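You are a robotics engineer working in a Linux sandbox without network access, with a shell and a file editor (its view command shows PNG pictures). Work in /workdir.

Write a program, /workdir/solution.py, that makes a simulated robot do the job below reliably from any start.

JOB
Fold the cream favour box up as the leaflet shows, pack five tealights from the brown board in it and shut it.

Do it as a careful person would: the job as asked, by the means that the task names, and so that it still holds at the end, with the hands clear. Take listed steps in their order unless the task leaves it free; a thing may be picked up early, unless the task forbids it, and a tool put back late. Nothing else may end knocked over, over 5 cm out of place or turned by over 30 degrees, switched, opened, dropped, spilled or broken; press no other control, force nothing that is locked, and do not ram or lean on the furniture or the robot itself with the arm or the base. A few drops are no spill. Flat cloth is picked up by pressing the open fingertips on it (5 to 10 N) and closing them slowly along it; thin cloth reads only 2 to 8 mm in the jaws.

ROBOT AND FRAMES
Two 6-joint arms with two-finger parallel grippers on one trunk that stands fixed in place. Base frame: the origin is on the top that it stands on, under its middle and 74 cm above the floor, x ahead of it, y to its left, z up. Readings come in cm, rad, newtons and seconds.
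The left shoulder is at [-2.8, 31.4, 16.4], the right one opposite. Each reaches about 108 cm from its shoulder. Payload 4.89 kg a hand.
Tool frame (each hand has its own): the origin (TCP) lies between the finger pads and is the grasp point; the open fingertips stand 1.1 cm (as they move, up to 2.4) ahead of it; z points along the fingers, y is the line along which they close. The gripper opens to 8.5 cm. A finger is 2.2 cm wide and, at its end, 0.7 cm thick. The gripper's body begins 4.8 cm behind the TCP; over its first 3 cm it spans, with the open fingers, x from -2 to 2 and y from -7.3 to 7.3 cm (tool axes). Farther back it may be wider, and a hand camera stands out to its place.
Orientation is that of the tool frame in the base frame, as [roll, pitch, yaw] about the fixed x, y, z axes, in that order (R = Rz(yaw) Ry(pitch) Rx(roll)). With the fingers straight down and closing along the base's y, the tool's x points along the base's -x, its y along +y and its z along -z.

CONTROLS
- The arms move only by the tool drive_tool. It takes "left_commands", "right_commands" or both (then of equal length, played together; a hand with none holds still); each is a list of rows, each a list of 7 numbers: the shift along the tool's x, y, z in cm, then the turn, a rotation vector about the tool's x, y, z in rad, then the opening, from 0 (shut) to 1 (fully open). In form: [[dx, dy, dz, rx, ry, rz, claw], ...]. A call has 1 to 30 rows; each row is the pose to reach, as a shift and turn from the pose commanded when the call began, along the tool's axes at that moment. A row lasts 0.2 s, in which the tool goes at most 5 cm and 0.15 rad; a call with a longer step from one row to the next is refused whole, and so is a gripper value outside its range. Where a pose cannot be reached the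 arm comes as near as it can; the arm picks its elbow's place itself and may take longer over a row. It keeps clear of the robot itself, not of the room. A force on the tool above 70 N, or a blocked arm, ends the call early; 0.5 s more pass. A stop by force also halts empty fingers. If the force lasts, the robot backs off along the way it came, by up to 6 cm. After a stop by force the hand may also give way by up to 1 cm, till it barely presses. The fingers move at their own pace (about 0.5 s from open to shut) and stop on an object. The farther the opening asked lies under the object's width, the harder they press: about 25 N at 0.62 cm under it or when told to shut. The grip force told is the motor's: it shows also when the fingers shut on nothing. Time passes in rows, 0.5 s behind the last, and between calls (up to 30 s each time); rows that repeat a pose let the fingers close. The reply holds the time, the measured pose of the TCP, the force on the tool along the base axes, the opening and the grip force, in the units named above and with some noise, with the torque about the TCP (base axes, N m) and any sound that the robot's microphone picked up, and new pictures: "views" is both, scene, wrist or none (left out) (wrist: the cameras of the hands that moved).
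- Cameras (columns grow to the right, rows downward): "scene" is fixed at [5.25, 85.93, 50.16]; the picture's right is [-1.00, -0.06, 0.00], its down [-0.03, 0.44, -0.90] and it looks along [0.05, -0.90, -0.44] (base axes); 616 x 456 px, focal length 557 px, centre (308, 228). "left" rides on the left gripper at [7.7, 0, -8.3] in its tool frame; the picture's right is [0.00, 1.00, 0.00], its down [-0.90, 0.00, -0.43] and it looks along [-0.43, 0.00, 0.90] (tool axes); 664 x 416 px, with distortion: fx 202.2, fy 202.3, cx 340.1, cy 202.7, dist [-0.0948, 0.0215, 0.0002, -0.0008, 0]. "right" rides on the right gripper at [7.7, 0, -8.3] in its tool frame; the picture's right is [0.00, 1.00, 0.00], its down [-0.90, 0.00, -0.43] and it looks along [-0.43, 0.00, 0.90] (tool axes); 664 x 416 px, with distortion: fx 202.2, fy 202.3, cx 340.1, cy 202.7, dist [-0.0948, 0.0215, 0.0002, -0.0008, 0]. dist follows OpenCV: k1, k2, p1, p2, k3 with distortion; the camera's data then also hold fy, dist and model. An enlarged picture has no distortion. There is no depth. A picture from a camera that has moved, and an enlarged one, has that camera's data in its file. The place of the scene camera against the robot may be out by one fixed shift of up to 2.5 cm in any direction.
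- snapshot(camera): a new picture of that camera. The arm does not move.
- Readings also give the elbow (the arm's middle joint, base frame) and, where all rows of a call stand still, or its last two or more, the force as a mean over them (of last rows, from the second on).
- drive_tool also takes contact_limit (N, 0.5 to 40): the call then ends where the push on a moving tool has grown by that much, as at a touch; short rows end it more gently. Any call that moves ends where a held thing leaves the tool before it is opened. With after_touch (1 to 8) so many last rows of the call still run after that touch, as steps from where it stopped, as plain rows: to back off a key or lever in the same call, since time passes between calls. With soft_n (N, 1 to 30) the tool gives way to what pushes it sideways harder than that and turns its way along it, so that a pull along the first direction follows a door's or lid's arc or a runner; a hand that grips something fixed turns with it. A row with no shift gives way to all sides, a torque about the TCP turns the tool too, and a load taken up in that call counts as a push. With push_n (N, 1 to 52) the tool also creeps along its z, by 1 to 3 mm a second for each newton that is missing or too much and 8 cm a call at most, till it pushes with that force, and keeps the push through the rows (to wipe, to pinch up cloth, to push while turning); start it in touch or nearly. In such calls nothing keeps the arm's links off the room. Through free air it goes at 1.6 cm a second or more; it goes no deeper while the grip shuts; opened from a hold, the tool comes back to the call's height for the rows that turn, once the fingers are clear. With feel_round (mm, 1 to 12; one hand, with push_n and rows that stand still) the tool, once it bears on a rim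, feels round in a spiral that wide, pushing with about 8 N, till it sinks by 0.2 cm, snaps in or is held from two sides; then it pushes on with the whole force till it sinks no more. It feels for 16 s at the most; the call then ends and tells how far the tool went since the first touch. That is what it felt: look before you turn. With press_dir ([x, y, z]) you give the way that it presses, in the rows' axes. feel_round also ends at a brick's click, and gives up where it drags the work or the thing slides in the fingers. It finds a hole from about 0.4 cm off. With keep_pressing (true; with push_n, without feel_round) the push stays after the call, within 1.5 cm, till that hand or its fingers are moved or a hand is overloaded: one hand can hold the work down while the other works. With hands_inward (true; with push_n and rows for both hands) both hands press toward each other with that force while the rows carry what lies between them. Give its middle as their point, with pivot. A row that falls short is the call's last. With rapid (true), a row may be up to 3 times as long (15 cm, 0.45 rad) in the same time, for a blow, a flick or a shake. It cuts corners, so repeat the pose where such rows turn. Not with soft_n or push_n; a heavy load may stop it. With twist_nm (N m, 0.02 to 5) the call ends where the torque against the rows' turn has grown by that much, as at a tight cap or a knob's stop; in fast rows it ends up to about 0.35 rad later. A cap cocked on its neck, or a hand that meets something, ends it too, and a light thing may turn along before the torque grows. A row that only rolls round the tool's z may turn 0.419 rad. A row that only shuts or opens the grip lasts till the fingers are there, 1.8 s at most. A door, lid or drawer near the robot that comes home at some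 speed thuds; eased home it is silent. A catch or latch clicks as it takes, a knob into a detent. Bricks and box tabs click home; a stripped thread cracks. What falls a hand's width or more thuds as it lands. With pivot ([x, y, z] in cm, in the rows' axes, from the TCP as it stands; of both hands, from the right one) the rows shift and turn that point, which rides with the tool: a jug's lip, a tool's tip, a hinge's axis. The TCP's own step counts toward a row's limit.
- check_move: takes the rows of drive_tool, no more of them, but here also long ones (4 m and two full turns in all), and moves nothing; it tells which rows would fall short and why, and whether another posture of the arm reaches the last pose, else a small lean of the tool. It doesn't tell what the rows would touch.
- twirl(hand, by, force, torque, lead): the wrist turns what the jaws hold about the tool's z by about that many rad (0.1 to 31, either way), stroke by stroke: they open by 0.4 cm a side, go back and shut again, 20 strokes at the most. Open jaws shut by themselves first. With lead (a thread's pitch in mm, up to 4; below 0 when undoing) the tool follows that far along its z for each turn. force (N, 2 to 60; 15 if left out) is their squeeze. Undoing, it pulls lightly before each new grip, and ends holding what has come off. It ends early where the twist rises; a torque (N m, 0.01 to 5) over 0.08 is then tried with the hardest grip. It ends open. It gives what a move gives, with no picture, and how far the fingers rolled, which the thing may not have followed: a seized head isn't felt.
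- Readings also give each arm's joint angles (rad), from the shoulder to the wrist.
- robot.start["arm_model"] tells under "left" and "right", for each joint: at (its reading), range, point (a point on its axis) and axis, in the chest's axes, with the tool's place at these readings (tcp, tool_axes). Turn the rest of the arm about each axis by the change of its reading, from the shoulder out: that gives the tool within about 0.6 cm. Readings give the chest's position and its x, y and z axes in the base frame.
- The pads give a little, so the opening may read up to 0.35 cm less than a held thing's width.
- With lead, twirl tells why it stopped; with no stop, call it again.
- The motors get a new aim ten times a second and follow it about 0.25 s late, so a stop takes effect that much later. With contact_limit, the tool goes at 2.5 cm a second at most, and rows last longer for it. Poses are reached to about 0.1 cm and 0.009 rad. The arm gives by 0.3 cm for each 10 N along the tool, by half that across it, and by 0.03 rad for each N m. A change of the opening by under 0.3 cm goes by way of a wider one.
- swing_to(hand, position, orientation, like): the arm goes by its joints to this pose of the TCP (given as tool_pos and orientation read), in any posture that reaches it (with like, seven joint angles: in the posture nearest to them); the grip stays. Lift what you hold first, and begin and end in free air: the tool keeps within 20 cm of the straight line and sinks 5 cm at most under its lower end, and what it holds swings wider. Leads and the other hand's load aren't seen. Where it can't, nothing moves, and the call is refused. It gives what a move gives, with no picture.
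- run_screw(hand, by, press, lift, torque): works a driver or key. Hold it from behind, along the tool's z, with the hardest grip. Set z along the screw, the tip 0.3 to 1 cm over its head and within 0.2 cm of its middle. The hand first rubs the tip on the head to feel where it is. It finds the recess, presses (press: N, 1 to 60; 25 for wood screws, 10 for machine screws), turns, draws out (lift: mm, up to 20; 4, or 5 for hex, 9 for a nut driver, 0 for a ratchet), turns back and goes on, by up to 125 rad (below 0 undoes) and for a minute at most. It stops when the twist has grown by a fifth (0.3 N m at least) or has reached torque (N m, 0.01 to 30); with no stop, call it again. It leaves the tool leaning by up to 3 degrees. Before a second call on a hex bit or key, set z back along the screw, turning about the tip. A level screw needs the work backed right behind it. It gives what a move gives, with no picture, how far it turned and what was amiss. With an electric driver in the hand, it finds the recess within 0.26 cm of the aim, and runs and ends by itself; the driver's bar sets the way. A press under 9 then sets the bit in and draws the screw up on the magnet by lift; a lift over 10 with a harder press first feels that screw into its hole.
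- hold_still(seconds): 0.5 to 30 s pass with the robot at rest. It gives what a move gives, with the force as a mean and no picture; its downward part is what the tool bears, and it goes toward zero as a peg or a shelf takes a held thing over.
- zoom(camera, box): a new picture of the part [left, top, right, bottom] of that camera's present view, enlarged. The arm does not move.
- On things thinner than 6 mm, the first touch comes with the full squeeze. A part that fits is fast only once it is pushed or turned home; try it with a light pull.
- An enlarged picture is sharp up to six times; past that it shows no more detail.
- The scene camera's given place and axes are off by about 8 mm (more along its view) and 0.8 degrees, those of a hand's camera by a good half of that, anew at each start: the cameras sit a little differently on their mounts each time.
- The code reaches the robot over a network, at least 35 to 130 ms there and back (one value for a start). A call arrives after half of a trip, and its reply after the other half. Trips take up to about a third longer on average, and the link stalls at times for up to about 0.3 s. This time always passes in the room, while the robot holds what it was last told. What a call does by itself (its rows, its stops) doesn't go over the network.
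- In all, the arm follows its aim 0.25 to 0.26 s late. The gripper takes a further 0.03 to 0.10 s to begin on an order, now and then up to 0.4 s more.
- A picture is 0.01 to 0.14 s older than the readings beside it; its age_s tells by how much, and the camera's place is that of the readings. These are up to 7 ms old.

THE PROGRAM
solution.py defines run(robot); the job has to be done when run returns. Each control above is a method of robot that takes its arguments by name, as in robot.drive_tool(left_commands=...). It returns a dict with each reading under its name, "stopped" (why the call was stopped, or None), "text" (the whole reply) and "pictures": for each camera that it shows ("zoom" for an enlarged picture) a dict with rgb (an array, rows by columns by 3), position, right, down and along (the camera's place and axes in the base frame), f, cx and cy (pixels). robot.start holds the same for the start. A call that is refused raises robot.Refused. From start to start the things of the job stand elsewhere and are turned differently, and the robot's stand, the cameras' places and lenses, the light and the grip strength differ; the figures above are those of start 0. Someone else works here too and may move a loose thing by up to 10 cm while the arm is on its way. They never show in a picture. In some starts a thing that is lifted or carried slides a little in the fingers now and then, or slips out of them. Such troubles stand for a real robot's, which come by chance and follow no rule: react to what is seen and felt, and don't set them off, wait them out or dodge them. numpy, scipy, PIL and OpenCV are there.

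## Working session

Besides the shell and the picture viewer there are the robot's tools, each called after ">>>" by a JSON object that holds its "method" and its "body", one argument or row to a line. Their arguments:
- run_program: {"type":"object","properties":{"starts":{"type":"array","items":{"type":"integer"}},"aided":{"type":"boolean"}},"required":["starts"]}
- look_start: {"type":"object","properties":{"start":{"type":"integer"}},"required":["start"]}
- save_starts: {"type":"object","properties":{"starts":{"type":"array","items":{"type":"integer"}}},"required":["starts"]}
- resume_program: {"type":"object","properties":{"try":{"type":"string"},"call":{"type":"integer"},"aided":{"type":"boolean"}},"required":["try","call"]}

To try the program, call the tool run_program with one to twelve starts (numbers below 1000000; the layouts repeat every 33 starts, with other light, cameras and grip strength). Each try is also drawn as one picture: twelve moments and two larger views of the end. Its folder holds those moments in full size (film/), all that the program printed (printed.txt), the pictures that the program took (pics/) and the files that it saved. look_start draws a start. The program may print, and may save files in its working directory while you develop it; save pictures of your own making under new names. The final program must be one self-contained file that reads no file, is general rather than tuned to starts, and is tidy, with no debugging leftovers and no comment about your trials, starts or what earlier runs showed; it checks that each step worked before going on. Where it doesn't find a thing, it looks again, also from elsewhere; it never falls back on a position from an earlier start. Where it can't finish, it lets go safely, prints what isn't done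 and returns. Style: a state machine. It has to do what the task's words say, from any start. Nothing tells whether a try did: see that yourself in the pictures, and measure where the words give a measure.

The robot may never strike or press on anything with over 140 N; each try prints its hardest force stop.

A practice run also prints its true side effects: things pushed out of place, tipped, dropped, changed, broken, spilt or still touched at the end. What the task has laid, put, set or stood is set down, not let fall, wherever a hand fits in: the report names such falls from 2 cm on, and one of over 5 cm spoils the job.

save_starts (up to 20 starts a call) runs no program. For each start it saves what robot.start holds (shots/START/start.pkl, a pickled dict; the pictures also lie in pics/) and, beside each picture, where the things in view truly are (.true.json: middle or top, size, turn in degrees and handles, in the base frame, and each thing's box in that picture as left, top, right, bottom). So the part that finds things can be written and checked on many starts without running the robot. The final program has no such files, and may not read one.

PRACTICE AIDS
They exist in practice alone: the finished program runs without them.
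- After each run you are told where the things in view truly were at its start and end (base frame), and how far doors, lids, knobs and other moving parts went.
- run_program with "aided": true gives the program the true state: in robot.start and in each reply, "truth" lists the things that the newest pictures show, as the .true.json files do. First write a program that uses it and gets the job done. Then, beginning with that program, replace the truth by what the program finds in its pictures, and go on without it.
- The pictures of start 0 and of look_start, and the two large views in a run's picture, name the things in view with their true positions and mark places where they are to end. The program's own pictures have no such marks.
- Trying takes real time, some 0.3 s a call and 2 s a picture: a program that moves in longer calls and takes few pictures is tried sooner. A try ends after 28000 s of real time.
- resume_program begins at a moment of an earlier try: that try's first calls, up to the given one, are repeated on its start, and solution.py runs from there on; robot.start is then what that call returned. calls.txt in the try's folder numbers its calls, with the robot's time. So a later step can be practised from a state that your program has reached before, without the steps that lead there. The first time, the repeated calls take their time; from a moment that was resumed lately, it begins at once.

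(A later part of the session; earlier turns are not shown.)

>>> {"method": "resume_program", "body": {
  "try": "059_start2009",
  "call": 212,
  "aided": true
}}

```text
start 2009: the program ran to its end; ended at 507 s after 50 calls; force stops 0; side effects: favour is still touched; picture: runs/068_start2009/film.png
truly, at the start (base frame, cm): cream favour box middle [16.7, -26.5, 0.2], turned 169.0 degrees; tealight middle [15.4, 20.0, 1.9], turned 54.0 degrees; cream favour box inside top [16.7, -26.6, 0.3], turned 169.0 degrees; tealight middle [15.8, 29.0, 1.9], turned 71.0 degrees; tealight middle [7.6, 24.9, 1.9], turned 88.0 degrees; cream favour box inner wall middle [19.6, -11.5, 0.2], turned to 0.0 degrees (shut 90.0, open 0.0); cream favour box left front ear middle [29.6, -19.5, 0.2], turned to -0.0 degrees (shut 90.0, open 0.0); cream favour box wall top middle [19.0, -14.4, 0.2], turned to -0.0 degrees (shut 90.0, open 0.0); large taped parcel middle [30.0, 83.0, 9.0], turned 178.0 degrees; cream favour box front wall middle [18.5, -17.3, 0.2], turned to -0.0 degrees (shut 90.0, open 0.0)
truly, at the end (base frame, cm): cream favour box middle [21.6, -5.9, 0.1], turned -152.0 degrees; tealight middle [15.4, 20.0, 1.9], turned 54.0 degrees; cream favour box inside top [21.7, -6.0, 0.3], turned -152.0 degrees; tealight middle [-0.2, 29.7, 1.9], turned 122.0 degrees; tealight middle [-0.6, 20.7, 1.9], turned 105.0 degrees; tealight middle [15.8, 29.0, 1.9], turned 71.0 degrees; tealight middle [7.6, 24.9, 1.9], turned 88.0 degrees; cream favour box back wall middle [26.0, -14.1, 0.2], turned to 0.6 degrees (shut 90.0, open 0.0); cream favour box left back ear middle [29.7, -8.9, 2.8], turned to 85.8 degrees (shut 90.0, open 0.0);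 cream favour box right back ear middle [19.6, -14.2, 2.8], turned to 87.9 degrees (shut 90.0, open 0.0); cream favour box wall top middle [18.6, -0.3, 5.5], turned to 80.9 degrees (shut 90.0, open 0.0); cream favour box left side middle [29.2, -1.8, 2.8], turned to 90.0 degrees (shut 90.0, open 0.0); cream favour box inner wall middle [18.7, -0.6, 2.9], turned to 98.2 degrees (shut 90.0, open 0.0); cream favour box right side middle [14.0, -10.0, 2.8], turned to 90.0 degrees (shut 90.0, open 0.0); cream favour box front wall middle [18.4, 0.0, 2.8], turned to 89.5 degrees (shut 90.0, open 0.0); cream favour box right front ear middle [13.5, -3.0, 2.8], turned to 89.6 degrees (shut 90.0, open 0.0)
truly, parts that move: cream favour box inner wall turns from 90 (shut) to 0 (open) degrees: 0 at the start, 0 to 109.2 on the way, 98.2 at the end; cream favour box left front ear turns from 90 (shut) to 0 (open) degrees: -0 at the start, -0 to 107.7 on the way, 89.6 at the end; cream favour box wall top turns from 90 (shut) to 0 (open) degrees: -0 at the start, -0 to 96.9 on the way, 80.9 at the end; cream favour box front wall turns from 90 (shut) to 0 (open) degrees: -0 at the start, -0 to 91.2 on the way, 89.5 at the end; cream favour box back wall turns from 90 (shut) to 0 (open) degrees: 0.2 at the start, 0.2 to 1.3 on the way, 0.6 at the end; cream favour box left back ear turns from 90 (shut) to 0 (open) degrees: 85.8 at the start, 85.8 to 85.8 on the way, 85.8 at the end; cream favour box right back ear turns from 90 (shut) to 0 (open) degrees: 88 at the start, 87.9 to 88 on the way, 87.9 at the end; cream favour box left side turns from 90 (shut) to 0 (open) degrees: 89.8 at the start, 89.4 to 90 on the way, 90 at the end
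stance [ 0.35 -4.   -3.9   1.5 ] offset y,z [ 0.09 -0.05] cost 0.01
start [48.5, 7.9, 22.8] box [0. 0.] tip [-13.48   9.03] f [0. 0.] w 0.0 0.0
crease [91.2, 47.0, 43.1] box [0. 0.] tip [-5.79  6.08] f [-8. 11.] w 0.0 0.0
relax [90.7, 36.1, 40.8] box [0. 0.] tip [-5.76  6.31] f [-3.  4.] w 0.0 0.0
flat [89.1, 96.3, 36.6] box [-0.1  0. ] tip [-5.55  5.36] f [-0. 18.] w 0.0 0.0
relax [81.1, 60.1, 31.1] box [-0.1  0. ] tip [-5.46  6.26] f [-0. -0.] w 0.0 0.0
flat [77.6, 76.9, 38.0] box [-0.1  0. ] tip [-5.68  5.43] f [-1. 21.] w 0.0 0.0
trap [61.8, 69.0, 37.9] box [-0.1  0. ] tip [-7.4   5.07] f [-0.  1.] w 4.21 4.2
catch [90.4, 71.2, 38.4] box [-0.1  0. ] tip [-4.6   4.53] f [-2.  0.] w 4.24 4.2
low [90.5, 96.9, 59.9] box [-0.1  0. ] tip [-5.49  1.73] f [-7.  9.] w 2.49 2.66
shut [88.8, 81.8, 84.9] box [-0.1  0. ] tip [-5.91  1.77] f [5. 1.] w 1.84 0.0
shut [89.3, 72.1, 101.0] box [-0.1  0. ] tip [-6.11  1.96] f [-1. -5.] w 1.43 0.0
shut [89.9, 70.9, 109.2] box [-0.1  0. ] tip [-6.3   2.14] f [-5. -7.] w 0.93 0.0
down [90.5, 80.9, 99.5] box [-0.1  0. ] tip [-6.3   1.46] f [-11.  13.] w 0.93 0.65
loose [89.5, 80.9, 98.2] box [-0.1  0. ] tip [-6.18  1.22] f [0. 0.] w 2.68 2.7
heard: click, click
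end [89.5, 80.9, 98.2] box [-0.1  0. ] tip [-4.88 10.63] f [-0.  0.] w 0.0 0.0
```

>>> {"method": "resume_program", "body": {
  "try": "059_start2009",
  "call": 256,
  "aided": true
}}

```text
start 2009: the program crashed; ended at 609 s after 30 calls; force stops 0; side effects: favour is still touched; favour roll is still touched; favour inner is still touched; picture: runs/069_start2009/film.png
truly, at the start (base frame, cm): cream favour box middle [16.7, -26.5, 0.2], turned 169.0 degrees; tealight middle [15.4, 20.0, 1.9], turned 54.0 degrees; cream favour box inside top [16.7, -26.6, 0.3], turned 169.0 degrees; tealight middle [15.8, 29.0, 1.9], turned 71.0 degrees; tealight middle [7.6, 24.9, 1.9], turned 88.0 degrees; cream favour box inner wall middle [19.6, -11.5, 0.2], turned to 0.0 degrees (shut 90.0, open 0.0); cream favour box left front ear middle [29.6, -19.5, 0.2], turned to -0.0 degrees (shut 90.0, open 0.0); cream favour box wall top middle [19.0, -14.4, 0.2], turned to -0.0 degrees (shut 90.0, open 0.0); large taped parcel middle [30.0, 83.0, 9.0], turned 178.0 degrees; cream favour box front wall middle [18.5, -17.3, 0.2], turned to -0.0 degrees (shut 90.0, open 0.0)
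truly, at the end (base frame, cm): cream favour box middle [21.6, -6.1, 0.1], turned -152.0 degrees; tealight middle [15.4, 20.0, 1.9], turned 54.0 degrees; cream favour box inside top [21.7, -6.3, 0.3], turned -152.0 degrees; tealight middle [-0.2, 29.7, 1.9], turned 122.0 degrees; tealight middle [-0.6, 20.7, 1.9], turned 105.0 degrees; tealight middle [15.8, 29.0, 1.9], turned 71.0 degrees; tealight middle [7.6, 24.9, 1.9], turned 88.0 degrees; cream favour box inner wall middle [19.4, -1.9, 3.4], turned to 83.0 degrees (shut 90.0, open 0.0); cream favour box wall top middle [18.7, -0.5, 5.6], turned to 67.0 degrees (shut 90.0, open 0.0); cream favour box front wall middle [18.5, -0.2, 2.8], turned to 90.3 degrees (shut 90.0, open 0.0); cream favour box back wall middle [25.9, -14.4, 0.1], turned to 0.2 degrees (shut 90.0, open 0.0); cream favour box left front ear middle [23.6, 2.1, 2.7], turned to 89.9 degrees (shut 90.0, open 0.0); cream favour box left back ear middle [29.6, -9.3, 2.7], turned to 85.8 degrees (shut 90.0, open 0.0); cream favour box right back ear middle [19.6, -14.4, 2.7], turned to 87.9 degrees (shut 90.0, open 0.0); cream favour box left side middle [29.2, -2.1, 2.8], turned to 91.6 degrees (shut 90.0, open 0.0); cream favour box right side middle [14.0, -10.1, 2.8], turned to 91.6 degrees (shut 90.0, open 0.0)
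truly, parts that move: cream favour box inner wall turns from 90 (shut) to 0 (open) degrees: 0 at the start, 0 to 83 on the way, 83 at the end; cream favour box left front ear turns from 90 (shut) to 0 (open) degrees: -0 at the start, -0 to 110.1 on the way, 89.9 at the end; cream favour box wall top turns from 90 (shut) to 0 (open) degrees: -0 at the start, -0 to 96.4 on the way, 67 at the end; cream favour box front wall turns from 90 (shut) to 0 (open) degrees: -0 at the start, -0 to 91.2 on the way, 90.3 at the end; cream favour box back wall turns from 90 (shut) to 0 (open) degrees: 0.2 at the start, 0 to 0.2 on the way, 0.2 at the end; cream favour box left back ear turns from 90 (shut) to 0 (open) degrees: 85.8 at the start, 85.8 to 85.8 on the way, 85.8 at the end; cream favour box right back ear turns from 90 (shut) to 0 (open) degrees: 87.9 at the start, 87.9 to 87.9 on the way, 87.9 at the end; cream favour box right side turns from 90 (shut) to 0 (open) degrees: 90 at the start, 89.9 to 91.6 on the way, 91.6 at the end
stance [ -1.35  -4.   -12.82   1.5 ] offset y,z [-0.64  2.75] cost 116.55
start [None, 56.6, 35.7] box [0. 0.] tip [-14.33  11.98] f [0. 0.] w 0.02 0.0
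crease [65.9, 70.6, 40.8] box [0. 0.] tip [-5.67  5.95] f [-1.  0.] w 0.02 0.0
relax [62.3, 65.9, 40.2] box [0. 0.] tip [-5.75  6.45] f [-1.  1.] w 0.02 0.0
flat [61.7, 68.6, 48.4] box [0. 0.] tip [-5.7   5.74] f [-5. 22.] w 0.02 0.0
relax [61.8, 66.9, 40.9] box [0. 0.] tip [-5.4   6.41] f [ 0. -1.] w 0.02 0.0
flat [59.2, 67.9, 49.7] box [0. 0.] tip [-5.55  5.75] f [ 1. 23.] w 0.02 0.0
trap [61.7, 68.0, 34.6] box [0. 0.] tip [-7.75  5.64] f [-4.  8.] w 4.48 4.2
catch [91.2, 70.0, 32.1] box [-0.   0.1] tip [-4.8   5.41] f [-10.  18.] w 4.68 4.2
low [90.3, 67.0, 83.0] box [-0.1  0.2] tip [-5.58  2.35] f [-7.  6.] w 5.74 2.66
Traceback (most recent call last):
  File "solution.py", line 2203, in run
    f.tuck_tabs(state); print(rig.sounds); peek(f,'end')
    ~~~~~~~~~~~^^^^^^^
  File "solution.py", line 1740, in tuck_tabs
    self.pinch_front(state)
    ~~~~~~~~~~~~~~~~^^^^^^^
  File "solution.py", line 1725, in pinch_front
    raise Trouble('a finger is caught on the front wall')
<run_path>.Trouble: a finger is caught on the front wall
```

```bash
cd /workdir; ls; cat mk.sh strip.sh; cat tmp/xf.py; cat tmp/x1.py; wc -l src/*
```

```text
__pycache__
e1.py
e10.py
e2.py
e3.py
e4.py
e5.py
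e6.py
e7.py
e8.py
e9.py
kin0.py
lib0.py
lib1.py
log.txt
mk.sh
ops1.py
ops2.py
pics
plan1.py
runs
shots
solution.py
src
src_046
src_048
src_049
src_050
src_053
src_059
start0
strip.sh
tmp
tools
#!/bin/bash
cd /workdir; cat src/a_geom.py src/b_rig.py src/c_see.py src/c_eyes.py src/d_plan.py src/e_fold.py src/f_pack.py src/g_job.py src/z_dev.py "$@" > solution.py; python3 -m pyflakes solution.py 2>/dev/null; python3 -m py_compile solution.py
#!/bin/bash
cd /workdir; python3 - "${1:-solution.py}" <<'P'
import sys
parts=[''.join(l for l in open(f'src/{n}.py') if '#DEV' not in l).strip('\n') for n in 'a_geom b_rig c_see c_eyes d_plan e_fold f_pack g_job'.split()]
open(sys.argv[1],'w').write('\n\n\n'.join(parts)+'\n')
P
python3 -m py_compile ${1:-solution.py}; grep -n DEV ${1:-solution.py}

from PIL import Image
def setup(robot):
    job=Job(robot); rig,room,f=job.rig,job.room,job.folder
    for c in ('scene','left','right'): rig.call('snapshot',camera=c)
    room.box=DEV.place('box'); room.state={k:t['now'] for k,t in DEV.truth.items() if 'now' in t and k in PANELS}
    for k in SIDES+EARS: room.state.setdefault(k,89)
    f.holder=max(rig.arms,key=lambda a:a.force[2]); f.holder.holding=True; f.holder.aim=f.holder.aim._replace(w=0.); f.worker=w=rig.other(f.holder)
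    f.fold=front_fold({**room.state,'front wall':0,'wall top':0,'inner wall':0})
    return job,rig,room,f
N=[0]
def peek(f,tag,pic=True):
    rig=f.rig; w=f.worker; T={}; ims=[]
    for a in (f.worker,f.holder):
        r=rig.robot.snapshot(camera=a.name); ims.append(r['pictures'][a.name]['rgb']); T.update({t['name'].replace('cream favour ',''):t for t in r['truth']})
    if pic: N[0]+=1; Image.fromarray(np.hstack(ims)).save(f'p{N[0]:02d}_{tag}.png')
    b=T.get('box'); B=rot_z(f.room.box[2]); tip=w.pose.p+tip_length(w.pose.w)*w.pose.R[:,2]
    print(tag,[T.get('box '+k,{}).get('now') for k in FRONT],'box',to_local(f.room.box,np.array([b['centre']]))[0,:2].round(1) if b else '','tip',to_local(f.room.box,tip[None])[0,1:],'f',(w.force@B).round(0)[1:],'w',w.pose.w,round(w.aim.w,2))
def infer(f,mark):
    w=f.worker; best=None
    for k in (.5,1.5,2.5,3.5):
        def miss(x):
            p=pose_at(f.room.box,f.fold.work(np.array([x[0],-4,x[1],k,0,0,0,0,0]),shifted_mark(mark,x[2]*Y+x[3]*Z)))
            return np.r_[p.p-w.pose.p,20*turn_between(p.R,w.pose.R)]
        s=optimize.least_squares(miss,np.zeros(4))
        if best is None or s.cost<best[0]: best=s.cost,s.x,k
    c,x,k=best; f.stance=np.array([x[0],-4,x[1],k,0,0,0,0,0]); print('stance',f.stance[:4],'offset y,z',x[2:],'cost',round(c,2)); return x[2:]
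def run(robot):
    job,rig,room,f=setup(robot); state=room.state
    DEV.say=lambda f,tag: peek(f,tag)
    behind = crease_mark(state, 20, 10, 5); f.worker.aim=f.worker.aim._replace(w=0.)
    creased=front_creased(state)
    infer(f,hovering(behind)._replace(roll=45 if creased else 90)); peek(f,'start')
    if creased:
        f.follow([hovering(scoop_mark(state))] * 3 + [shifted_mark(scoop_mark(state), z * Z) for z in (2, 1, 0)]); peek(f,'scoop')
        f.catch_front(state)
    else: f.roll_over(state,42,22,18)
    f.tuck_tabs(state); print(rig.sounds); peek(f,'end')
   418 src/a_geom.py
   219 src/b_rig.py
   165 src/c_eyes.py
   324 src/c_see.py
   316 src/d_plan.py
   365 src/e_fold.py
   157 src/f_pack.py
   158 src/g_job.py
    30 src/x1.py
     9 src/x2.py
    47 src/x3.py
     8 src/x4.py
    50 src/y_truth.py
    43 src/z_dev.py
  2309 total
```

```bash
cd /workdir; cat src/e_fold.py
```

```text
# ---------------------------------------------------------------- folding

def rolled_over(pose):
    return pose._replace(R=pose.R * [-1, -1, 1])


class Folder:
    """Carries out the folds."""

    def __init__(self, rig, eyes):
        self.rig, self.room, self.eyes = rig, rig.room, eyes
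        self.fold = self.stance = self.holder = None
        self.worker, self.tries, self.clicked = rig.arms[0], Counter(), False

    def box_grips(self, heading):
        """Ways to take hold of the box, each as its awkwardness and poses from above down to the hold:
        a pinch on a raised side, or two fingertips pressed on the flat card."""
        state = self.room.state
        for name, lean in product(standing_sides(state), (0, -15, 15, -30, 30)):
            out = PANELS[name].out
            R = rot(X, lean) @ rot(Y, out[0] * (90 - state[name]) * .7) @ frame(-Z, X)
            grip = tip_at(folded(name, 11.3 * out + CARD / 2 * Z, state), R, 0.)
            ready = grip._replace(w=3.)
            yield abs(lean) / 30, [shifted(ready, 7 * Z), shifted(ready, 3 * Z), ready, grip]
        if not standing_sides(state):
            for y, turn, lean in product((0, 4, 17), (0, 45, 90, 135), (0, -18, 18)):
                across = rot_z(turn) @ unit(cross(Z, heading + .01 * X))
                R = rot(across, lean) @ frame(-Z, across)
                yield (abs(lean) / 40 + y / 20 + sind(turn) / 2,
                       [tip_at(vec(0, y, z + 1.1 * abs(sind(lean))), R, 5.) for z in (HOVER, 1.5, .5, -.3)])

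    def shift_plan(self, way):
        """The best (clearance, arm, poses) for taking the box along a way."""
        rig, best, places = self.rig, (-20, -20, None, None), np.pad(way, ((4, 4), (0, 0)), 'edge')
        for cost, grip in sorted(self.box_grips(to_local(way[0], way[-1:] * [1, 1, 0])[0]), key=lambda grip: grip[0]):
            for poses, arm in product((grip, [rolled_over(pose) for pose in grip]), rig.arms):
                path = list(map(pose_at, places, poses + poses[-1:] * len(way) + poses[::-1]))
                backed = poses[-1].w == 0 or self.room.table_gap(np.array([pose.p for pose in path])).min() > 2
                if backed and best[0] < 2.5 - cost:
                    gap = min(2.5, rig.path_gap(arm, path, places))
                    best = max(best, (gap - cost, gap, arm, path), key=lambda option: option[0])
        return best[1:]

    def shift_legs(self, way, most=3):
        """A way as legs (arm, poses, places passed), each as long as a hand can follow; empty if that fails."""
        for share in (1, .65, .35)[:3 if most > 1 else 1]:
            end = int(np.ceil(share * (len(way) - 1)))
            gap, arm, path = self.shift_plan(way[:end + 1])
            if gap > .5:
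                rest = self.shift_legs(way[end:], most - 1) if end < len(way) - 1 else []
                return [(arm, path, way[:end + 1])] + rest if rest or end == len(way) - 1 else []
        return []

    def shift_box(self, arm, path, way):
        rig = self.rig
        DEV.log(' shift', arm.name, len(path) - 8, self.room.box, '->', way[-1])  #DEV
        rig.make_way(arm, path, way)
        rig.travel(arm, path[0])
        self.eyes.confirm_box([arm], .6)
        if rig.play({arm: path[1:3]}, contact_limit=12):
            raise Trouble('something is under the hand')
        rig.play({arm: path[3:4]}, .4, wait=3)
        rig.play({arm: path[4:-3]}, 1.6, .06)
        rig.play({arm: path[-3:-2]}, wait=3)
        rig.play({arm: path[-2:]})
        self.room.box = way[-1]
        self.eyes.view_box(arm)

    def better_place(self, tasks, least_value):
        """The legs of a way to a place where one of the tasks has more room than least_value."""
        ways, legs = Ways(self.room), []
        for task, choices in [(task, ways.choices(task)) for task in tasks] * (24 // len(tasks)):
            way = next(choices, None) if least_value < 1.7 else None
            if way is not None:
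                value = task.plan(self.room, way[-1], self.rig.rng)[0]
                found = self.shift_legs(way) if value > least_value else []
                DEV.log('  at', way[-1], task.name, round(value, 1), len(found))  #DEV
                if found:
                    legs, least_value = found, value
        return legs

    def make_room(self, make_tasks):
        """Plan one of some tasks, moving the box if there is no room for any: (task, stance, working arm)."""
        rig, room = self.rig, self.room
        for need in np.linspace(1.3, .5, 6):
            tasks, best = make_tasks(room.state), (-np.inf,)
            for task in tasks:
                if best[0] < need:
                    value, stance, side = task.plan(room, room.box, rig.rng)
                    DEV.log(' plan', task.name, round(value, 1), side, stance if value > 0 else '')  #DEV
                    best = max(best, (value, task, stance, rig.arms[side > 0]), key=lambda option: option[0])
            legs = self.better_place(tasks, max(best[0], 0) + .3) if best[0] < need else []
            if legs:
                self.shift_box(*legs[0])
            elif best[0] > .3:
                return best[1:]
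            else:
                break
        raise Trouble('there is no room to work')

    def take_stance(self, make_folds):
        """Press the card down and bring the working hand over the start of a fold."""
        rig, room = self.rig, self.room
        fold, stance, _ = self.fold, self.stance, self.worker = self.make_room(make_folds)
        holder = self.holder = rig.other(self.worker)
        local = [fold.hold(stance, height) for height in (fold.hover, 3, -.7)]
        rig.make_way(holder, [pose_at(room.box, pose) for pose in local])
        rig.travel(holder, pose_at(room.box, local[0]))
        self.eyes.confirm_box([holder], .9)
        down = [pose_at(room.box, pose) for pose in local]
        rig.play({holder: down[1:2]})
        touched = rig.play({holder: down[2:]}, wait=1, contact_limit=4) or holder.force[2] > 4
        if not touched or holder.pose.p[2] > down[2].p[2] + 1.5:
            raise Trouble('the card is not at the expected height')
        DEV.log(' touch', holder.pose.p[2] - down[2].p[2] - .7, holder.force)  #DEV
        holder.holding = True
        if fold.name in LID_FLAPS:
            room.state, room.worked = {**room.state, **LID_FLAT}, room.worked | set(LID_FLAT)
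        for _ in range(2):
            sink = np.clip(((30 if fold.on_wall else 35) - holder.force[2]) / STIFFNESS, -.3, .8)
            rig.play({holder: [shifted(holder.aim, -sink * Z)]}, .4, wait=1)
        rig.travel(self.worker, self.poses([hovering(fold.marks[0])])[0])
        self.eyes.confirm_box(rig.arms, 1.2)
        if holder.force[2] < 14:
            raise Trouble('the hand that holds the box down has slipped')
        room.worked |= {name for mark in fold.marks for name in mark.state if mark.state[name] != room.state.get(name, 0)}
        self.tries[fold.name] += 1

    def poses(self, marks, offset=0.):
        return [pose_at(self.room.box, self.fold.work(self.stance, mark._replace(point=mark.point + offset)))
                for mark in marks]

    def follow(self, marks, offset=0., **options):
        """Take the working finger through marks. Returns the force on it in the box's axes."""
        self.rig.play({self.worker: self.poses(marks, offset)}, **options)
        return self.worker.force @ rot_z(self.room.box[2])

    def let_go(self):
        holder = self.holder
        holder.holding = False
        self.rig.play({holder: [shifted(holder.aim, rise * Z) for rise in (.7, 1.4, self.fold.hover + .5)]})

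    def press_edge(self, mark, offset, force):
        """Press the finger against a panel's edge. Returns the offset from the marks that gives this force."""
        out = self.fold.out
        for _ in range(4):
            push = self.follow([mark], offset, step=.6, wait=1) @ out
            DEV.say(self, 'preload')  #DEV
            offset = offset + out * (push - force) / STIFFNESS
            if push > 4:
                return offset
        raise Trouble('the edge is not where it was seen')

    def lift_edge(self, edge, first_top):
        """Raise a flat panel's edge: press against it, carry it up by friction, and grip lower."""
        low = edge(0, overlap=.1, push=-.9)
        felt = self.follow([shifted_mark(low, 1.5 * Z), shifted_mark(low, .4 * Z), low], wait=1)
        offset = self.press_edge(edge(0, overlap=.1, push=.45), np.clip(felt[2] - 3, -4, 10) / STIFFNESS * Z, 16)
        angles = [a for a in (0, 0, 3, 7, 12, 17, 22, 28, 34, 41, 48) if a <= first_top]
        self.follow([edge(a, overlap=.1, push=.45) for a in angles], offset, wait=1)
        DEV.say(self, 'stroke 1')  #DEV
        overlap = .55 + .11 * edge.panel.length
        self.follow([edge(a, overlap=.1, push=-.8) for a in (first_top - 5, 22)] + [edge(12, 0, overlap, -1)], offset)
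        offset = self.press_edge(edge(12, 0, overlap, .3), offset, 10)
        self.follow([edge(a, 0, overlap, .3) for a in (12, 17, 23, 29, 36, 43, 50)], offset)
        DEV.say(self, 'stroke 2')  #DEV

    def catch_edge(self, edge, angle, wall=0.):
        """Set the finger under the edge of a panel that already stands up."""
        self.follow([shifted_mark(edge(angle, wall, push=-1.2), 2 * Z), edge(angle, wall, push=-1.2), edge(angle, wall)])

    def fold_flap(self, names):
        self.take_stance(lambda state: [flap_fold(name, state) for name in names])
        name = self.fold.name
        top, rest = BENDS[name]
        edge, now = Edge(name, self.room.state), self.room.state.get(name, 0)
        if now < 20:
            self.lift_edge(edge, 34)
        else:
            self.catch_edge(edge, min(now - 5, 75))
        self.follow([edge(a) for a in np.linspace(np.clip(now, 55, 80), top, 14)], wait=1)
        self.rig.call('hold_still', seconds=9)
        DEV.say(self, 'over')  #DEV
        away = edge(rest - 15, push=-1)
        self.follow([edge(a) for a in np.linspace(top, rest, 7)] + [away, hovering(away)])
        self.room.state = {**edge.bent(min(top, 155), 0), name: rest}
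        self.let_go()

    def pinch_fold(self, make_folds):
        self.take_stance(make_folds)
        fold = self.fold
        self.follow([shifted_mark(fold.mark(fold.now, 2.5), 3 * Z)])
        if self.rig.play({self.worker: self.poses([fold.mark(fold.now, 2.5)])}, contact_limit=8):
            raise Trouble('a finger met the card')
        self.follow([fold.mark(fold.now, width) for width in (1.5, .9, .9, .5, .5, 0.)], wait=3)
        DEV.say(self, 'gripped')  #DEV
        self.follow([fold.mark(angle) for angle in np.linspace(fold.now, fold.top, 20)], wait=1)
        self.rig.call('hold_still', seconds=8)
        DEV.say(self, 'ear over' if 'ear' in fold.name else 'lifted back')  #DEV
        self.follow([fold.mark(angle) for angle in np.linspace(fold.top, fold.rest, 9)])
        self.follow([fold.loose], wait=2)
        self.follow([fold.clear, hovering(fold.clear)])
        self.room.state = fold.bent(fold.rest)
        self.let_go()

    def turn_ear(self, names):
        self.pinch_fold(lambda state: [EarFold(name, state) for name in names])

    def raise_back(self):
        self.pinch_fold(lambda state: [BackFold(wing, state) for wing in WINGS])

    def fold_front(self):
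        self.take_stance(lambda state: [front_fold(state)])
        state = self.room.state
        if front_closed(state):
            self.straddle(state)
        elif front_creased(state):
            self.follow([hovering(scoop_mark(state))] * 3 + [shifted_mark(scoop_mark(state), z * Z) for z in (2, 1, 0)])
            self.catch_front(state)
        elif state.get('front wall', 0) < 30:
            self.raise_front(state)
            self.roll_over(state, 42, 22, 18)
        else:
            self.roll_over(state, *(state.get(name, 0) for name in FRONT))
        self.tuck_tabs(state)
        self.room.state = {**state, **LATCHED}
        self.let_go()

    def raise_front(self, state):
        edge, (wall, bend) = Edge('inner wall', state), front_angles(state)
        if wall + bend < 15:
            self.lift_edge(edge, 48)
        else:
            self.catch_edge(edge, bend - 5, wall)
        self.follow([edge(a, wall) for a in (56, 63, 70)] + [edge(70, a) for a in np.linspace(wall, 86, 11)], wait=15)
        DEV.say(self, 'up')  #DEV
        self.follow([edge(*angles) for angles in ((58, 80), (48, 70), (38, 58), (28, 45), (20, 33), (12, 25))])
        behind = hovering(crease_mark(state, 20, 10, 5))
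        self.follow([behind._replace(roll=roll, width=0.) for roll in range(0, 91, 15)])

    def roll_over(self, state, wall, top, inner):
        """Push the front wall upright and bend its top square; bent less, it would keep the tabs out of
        their slots. The fingers stay shut meanwhile, as a single one would curl. Then, while the inner
        finger keeps the wall up, the outer one comes down behind it."""
        behind = crease_mark(state, 20, 10, 5)
        rising = np.linspace([wall - 10, top, inner], [91, max(top, 35), max(inner, 28)], 7)
        self.follow([hovering(behind), behind] + [crease_mark(state, *angles) for angles in rising]
                    + [crease_mark(state, 92, angle, 28) for angle in (55, 75)], wait=1)
        DEV.say(self, 'crease')  #DEV
        for y, wait in ((-5.95, 1), (-5.6, 8)):
            self.follow([pinch_mark(state, y, 6.05, 0.)], step=.4, wait=2)
            DEV.say(self, 'relax')  #DEV
            self.follow([pinch_mark(state, -5.9, 4.5, 0.)], step=.4, wait=wait)
            DEV.say(self, 'flat')  #DEV
        self.follow([pinch_mark(state, -5.8, z, 0.) for z in (5.1, 5.7)]
                    + [pinch_mark(state, -5.8, 6.2, min(width, SPAN)) for width in np.arange(0, SPAN + 1, .7)]
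                    + [pinch_mark(state, -5.8, 6.2, SPAN, lean) for lean in (15, 30)])
        DEV.say(self, 'trap')  #DEV
        self.catch_front(state)

    def catch_front(self, state):
        """The outer finger brings the front wall upright, and the inner one takes the inner wall down."""
        self.follow([pinch_mark(state, y, z, SPAN, lean) for y, z, lean in (
            (-3.2, 6.2, 30), (-2.9, 5.7, 20), (-2.7, 5.1, 10), (-2.6, 4.4, 0))], step=.7)
        DEV.say(self, 'catch')  #DEV
        self.follow([pinch_mark(state, y, z, y + 6.86) for y, z in ((-2.85, 3.4), (-3.25, 2.5), (-3.7, 1.8))])

    def straddle(self, state):
        """Set the fingers on either side of the doubled front wall."""
        self.follow([hovering(pinch_mark(state, -4.2, 7.5, 4.))], wait=2)
        self.follow([pinch_mark(state, -4.2, z, 3.4) for z in (4, 2)])

    def pinch_front(self, state):
        """Pinch the two walls together low down, where the fingers have most leverage. The tabs drag on
        the base, so each stroke that falls short also lifts the inner wall a little."""
        def pinch(*points):
            self.follow([pinch_mark(state, y, z, y + 6.86) for y, z in points], wait=1)

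        for _ in range(8):
            pinch((-4.2, 1.35))
            DEV.say(self, 'low')  #DEV
            if self.worker.pose.w > 3.1:
                raise Trouble('a finger is caught on the front wall')
            pinch((-4.7, 1.3), (-5.3, 1.45), (-5.9, 1.6))
            for z, wait in ((1.7, 3), (2., 1), (2.3, 1)):
                self.follow([pinch_mark(state, -6.38, z, 0.)], wait=wait)
                DEV.say(self, 'shut')  #DEV
                if self.worker.pose.w < 1.15:
                    return
        raise Trouble('the inner wall does not come down')

    def tuck_tabs(self, state):
        """Close the front wall and press its tabs home until they click."""
        self.rig.sounds = ''
        for attempt in range(3):
            if attempt:
                self.straddle(state)
            self.pinch_front(state)
            self.follow([pinch_mark(state, -6.05, z, .65) for z in (1.6, 1.3, 1 - .2 * attempt)], wait=2)
            DEV.say(self, 'down')  #DEV
            self.follow([pinch_mark(state, -5, 1.2, 2.7)], wait=2)
            DEV.say(self, 'loose')  #DEV
            self.follow([pinch_mark(state, -5, 7.5, 2.7)])
            if self.rig.sounds.count('click') < 2:
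                self.follow([pinch_mark(state, -6.2, 7.5, 0.)], wait=2)
                self.follow([pinch_mark(state, -6.2, z, 0.) for z in (6.2, 5.7, 5.3, 5, 4.6 - .2 * attempt)], wait=2)
                DEV.say(self, 'home')  #DEV
                self.follow([pinch_mark(state, -6.2, z, 0.) for z in (6, 7.5)])
            self.clicked = 'click' in self.rig.sounds
            if self.clicked:
                break
        self.follow([hovering(pinch_mark(state, -5, 7.5, 0.))])

    def shut_lid(self):
        """The back wall comes up first, so that the wings pass over the ears. The other hand then bends
        the flap in past the front wall; its spring against that wall is what keeps the lid shut."""
        self.take_stance(lambda state: [lid_fold(state)])
        state, rig, helper = self.room.state, self.rig, self.holder
        edge, start = Edge('lid', state), (state.get('lid', 0), state.get('back wall', 0), 3.5)

        def guide(*points):
            return [pose_at(self.room.box, self.fold.guide(self.stance, point)) for point in points]

        self.follow([edge(*start, -2), edge(*start)])
        upright = max(start[0], 12), 92, 1.9
        self.follow([edge(*mark) for mark in np.linspace(start, upright, 6)[1:]]
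                    + [lid_mark(state, angle) for angle in np.linspace(upright[0], 44, 7)[1:]], step=1.2)
        rig.call('hold_still', seconds=9)
        DEV.say(self, 'lid 44')  #DEV
        helper.holding = False
        rig.play({helper: [shifted(helper.aim, rise * Z) for rise in (.6, 1, 1.4)]}, wait=1)
        rig.play({helper: guide(vec(0, -9.5, 6.5), vec(0, -9.5, 11.5))})
        DEV.say(self, 'lid free')  #DEV
        rig.play({self.worker: self.poses([lid_mark(state, angle) for angle in (48, 52, 56)])}, contact_limit=12)
        DEV.say(self, 'lid 56')  #DEV
        rig.play({helper: guide(*(flap_point(56, angle) for angle in np.linspace(min(state['flap'] - 10, 90), FLAP_IN, 6)))}, wait=1)
        DEV.say(self, 'lid bent')  #DEV
        for angle, distance in ((62, 3), (68, 2.8), (74, 2.1)):
            rig.play({self.worker: self.poses([lid_mark(state, angle)]), helper: guide(flap_point(angle, FLAP_IN, distance))}, contact_limit=12)
            DEV.say(self, f'lid guided {angle}')  #DEV
        rig.play({helper: guide(vec(0, -7.5, 7), vec(0, -11, 10))})
        DEV.say(self, 'lid alone')  #DEV
        for angle in (82, 88, 91):
            rig.play({self.worker: self.poses([lid_mark(state, angle)])}, contact_limit=12)
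            DEV.say(self, f'lid {angle}')  #DEV
        rig.call('hold_still', seconds=3)
        self.room.state = {**state, **SHUT}
        self.follow([hovering(lid_mark(state, 90))])

    def press_lid(self):
        """Push a lid down again that stands ajar with its flap inside."""
        rig, room = self.rig, self.room
        paths = [[pose_at(room.box, tip_at(vec(0, -3, z), rot_z(yaw) @ frame(-Z, Y), 0.)) for z in (14, WALL_HEIGHT - .4)]
                 for yaw in range(0, 360, 45)]
        self.tries['pressing'] += 1
        _, arm, path = max(((rig.path_gap(arm, path), arm, path) for arm in rig.arms for path in paths), key=lambda option: option[0])
        rig.make_way(arm, path)
        rig.travel(arm, path[0])
        self.eyes.confirm_box([arm], 1.5)
        rig.play({arm: path[1:]}, contact_limit=12)
        rig.call('hold_still', seconds=8)
        rig.play({arm: path[:1]})
        room.state, room.worked, self.worker = {**room.state, **SHUT}, set(LID_FLAT), arm
```

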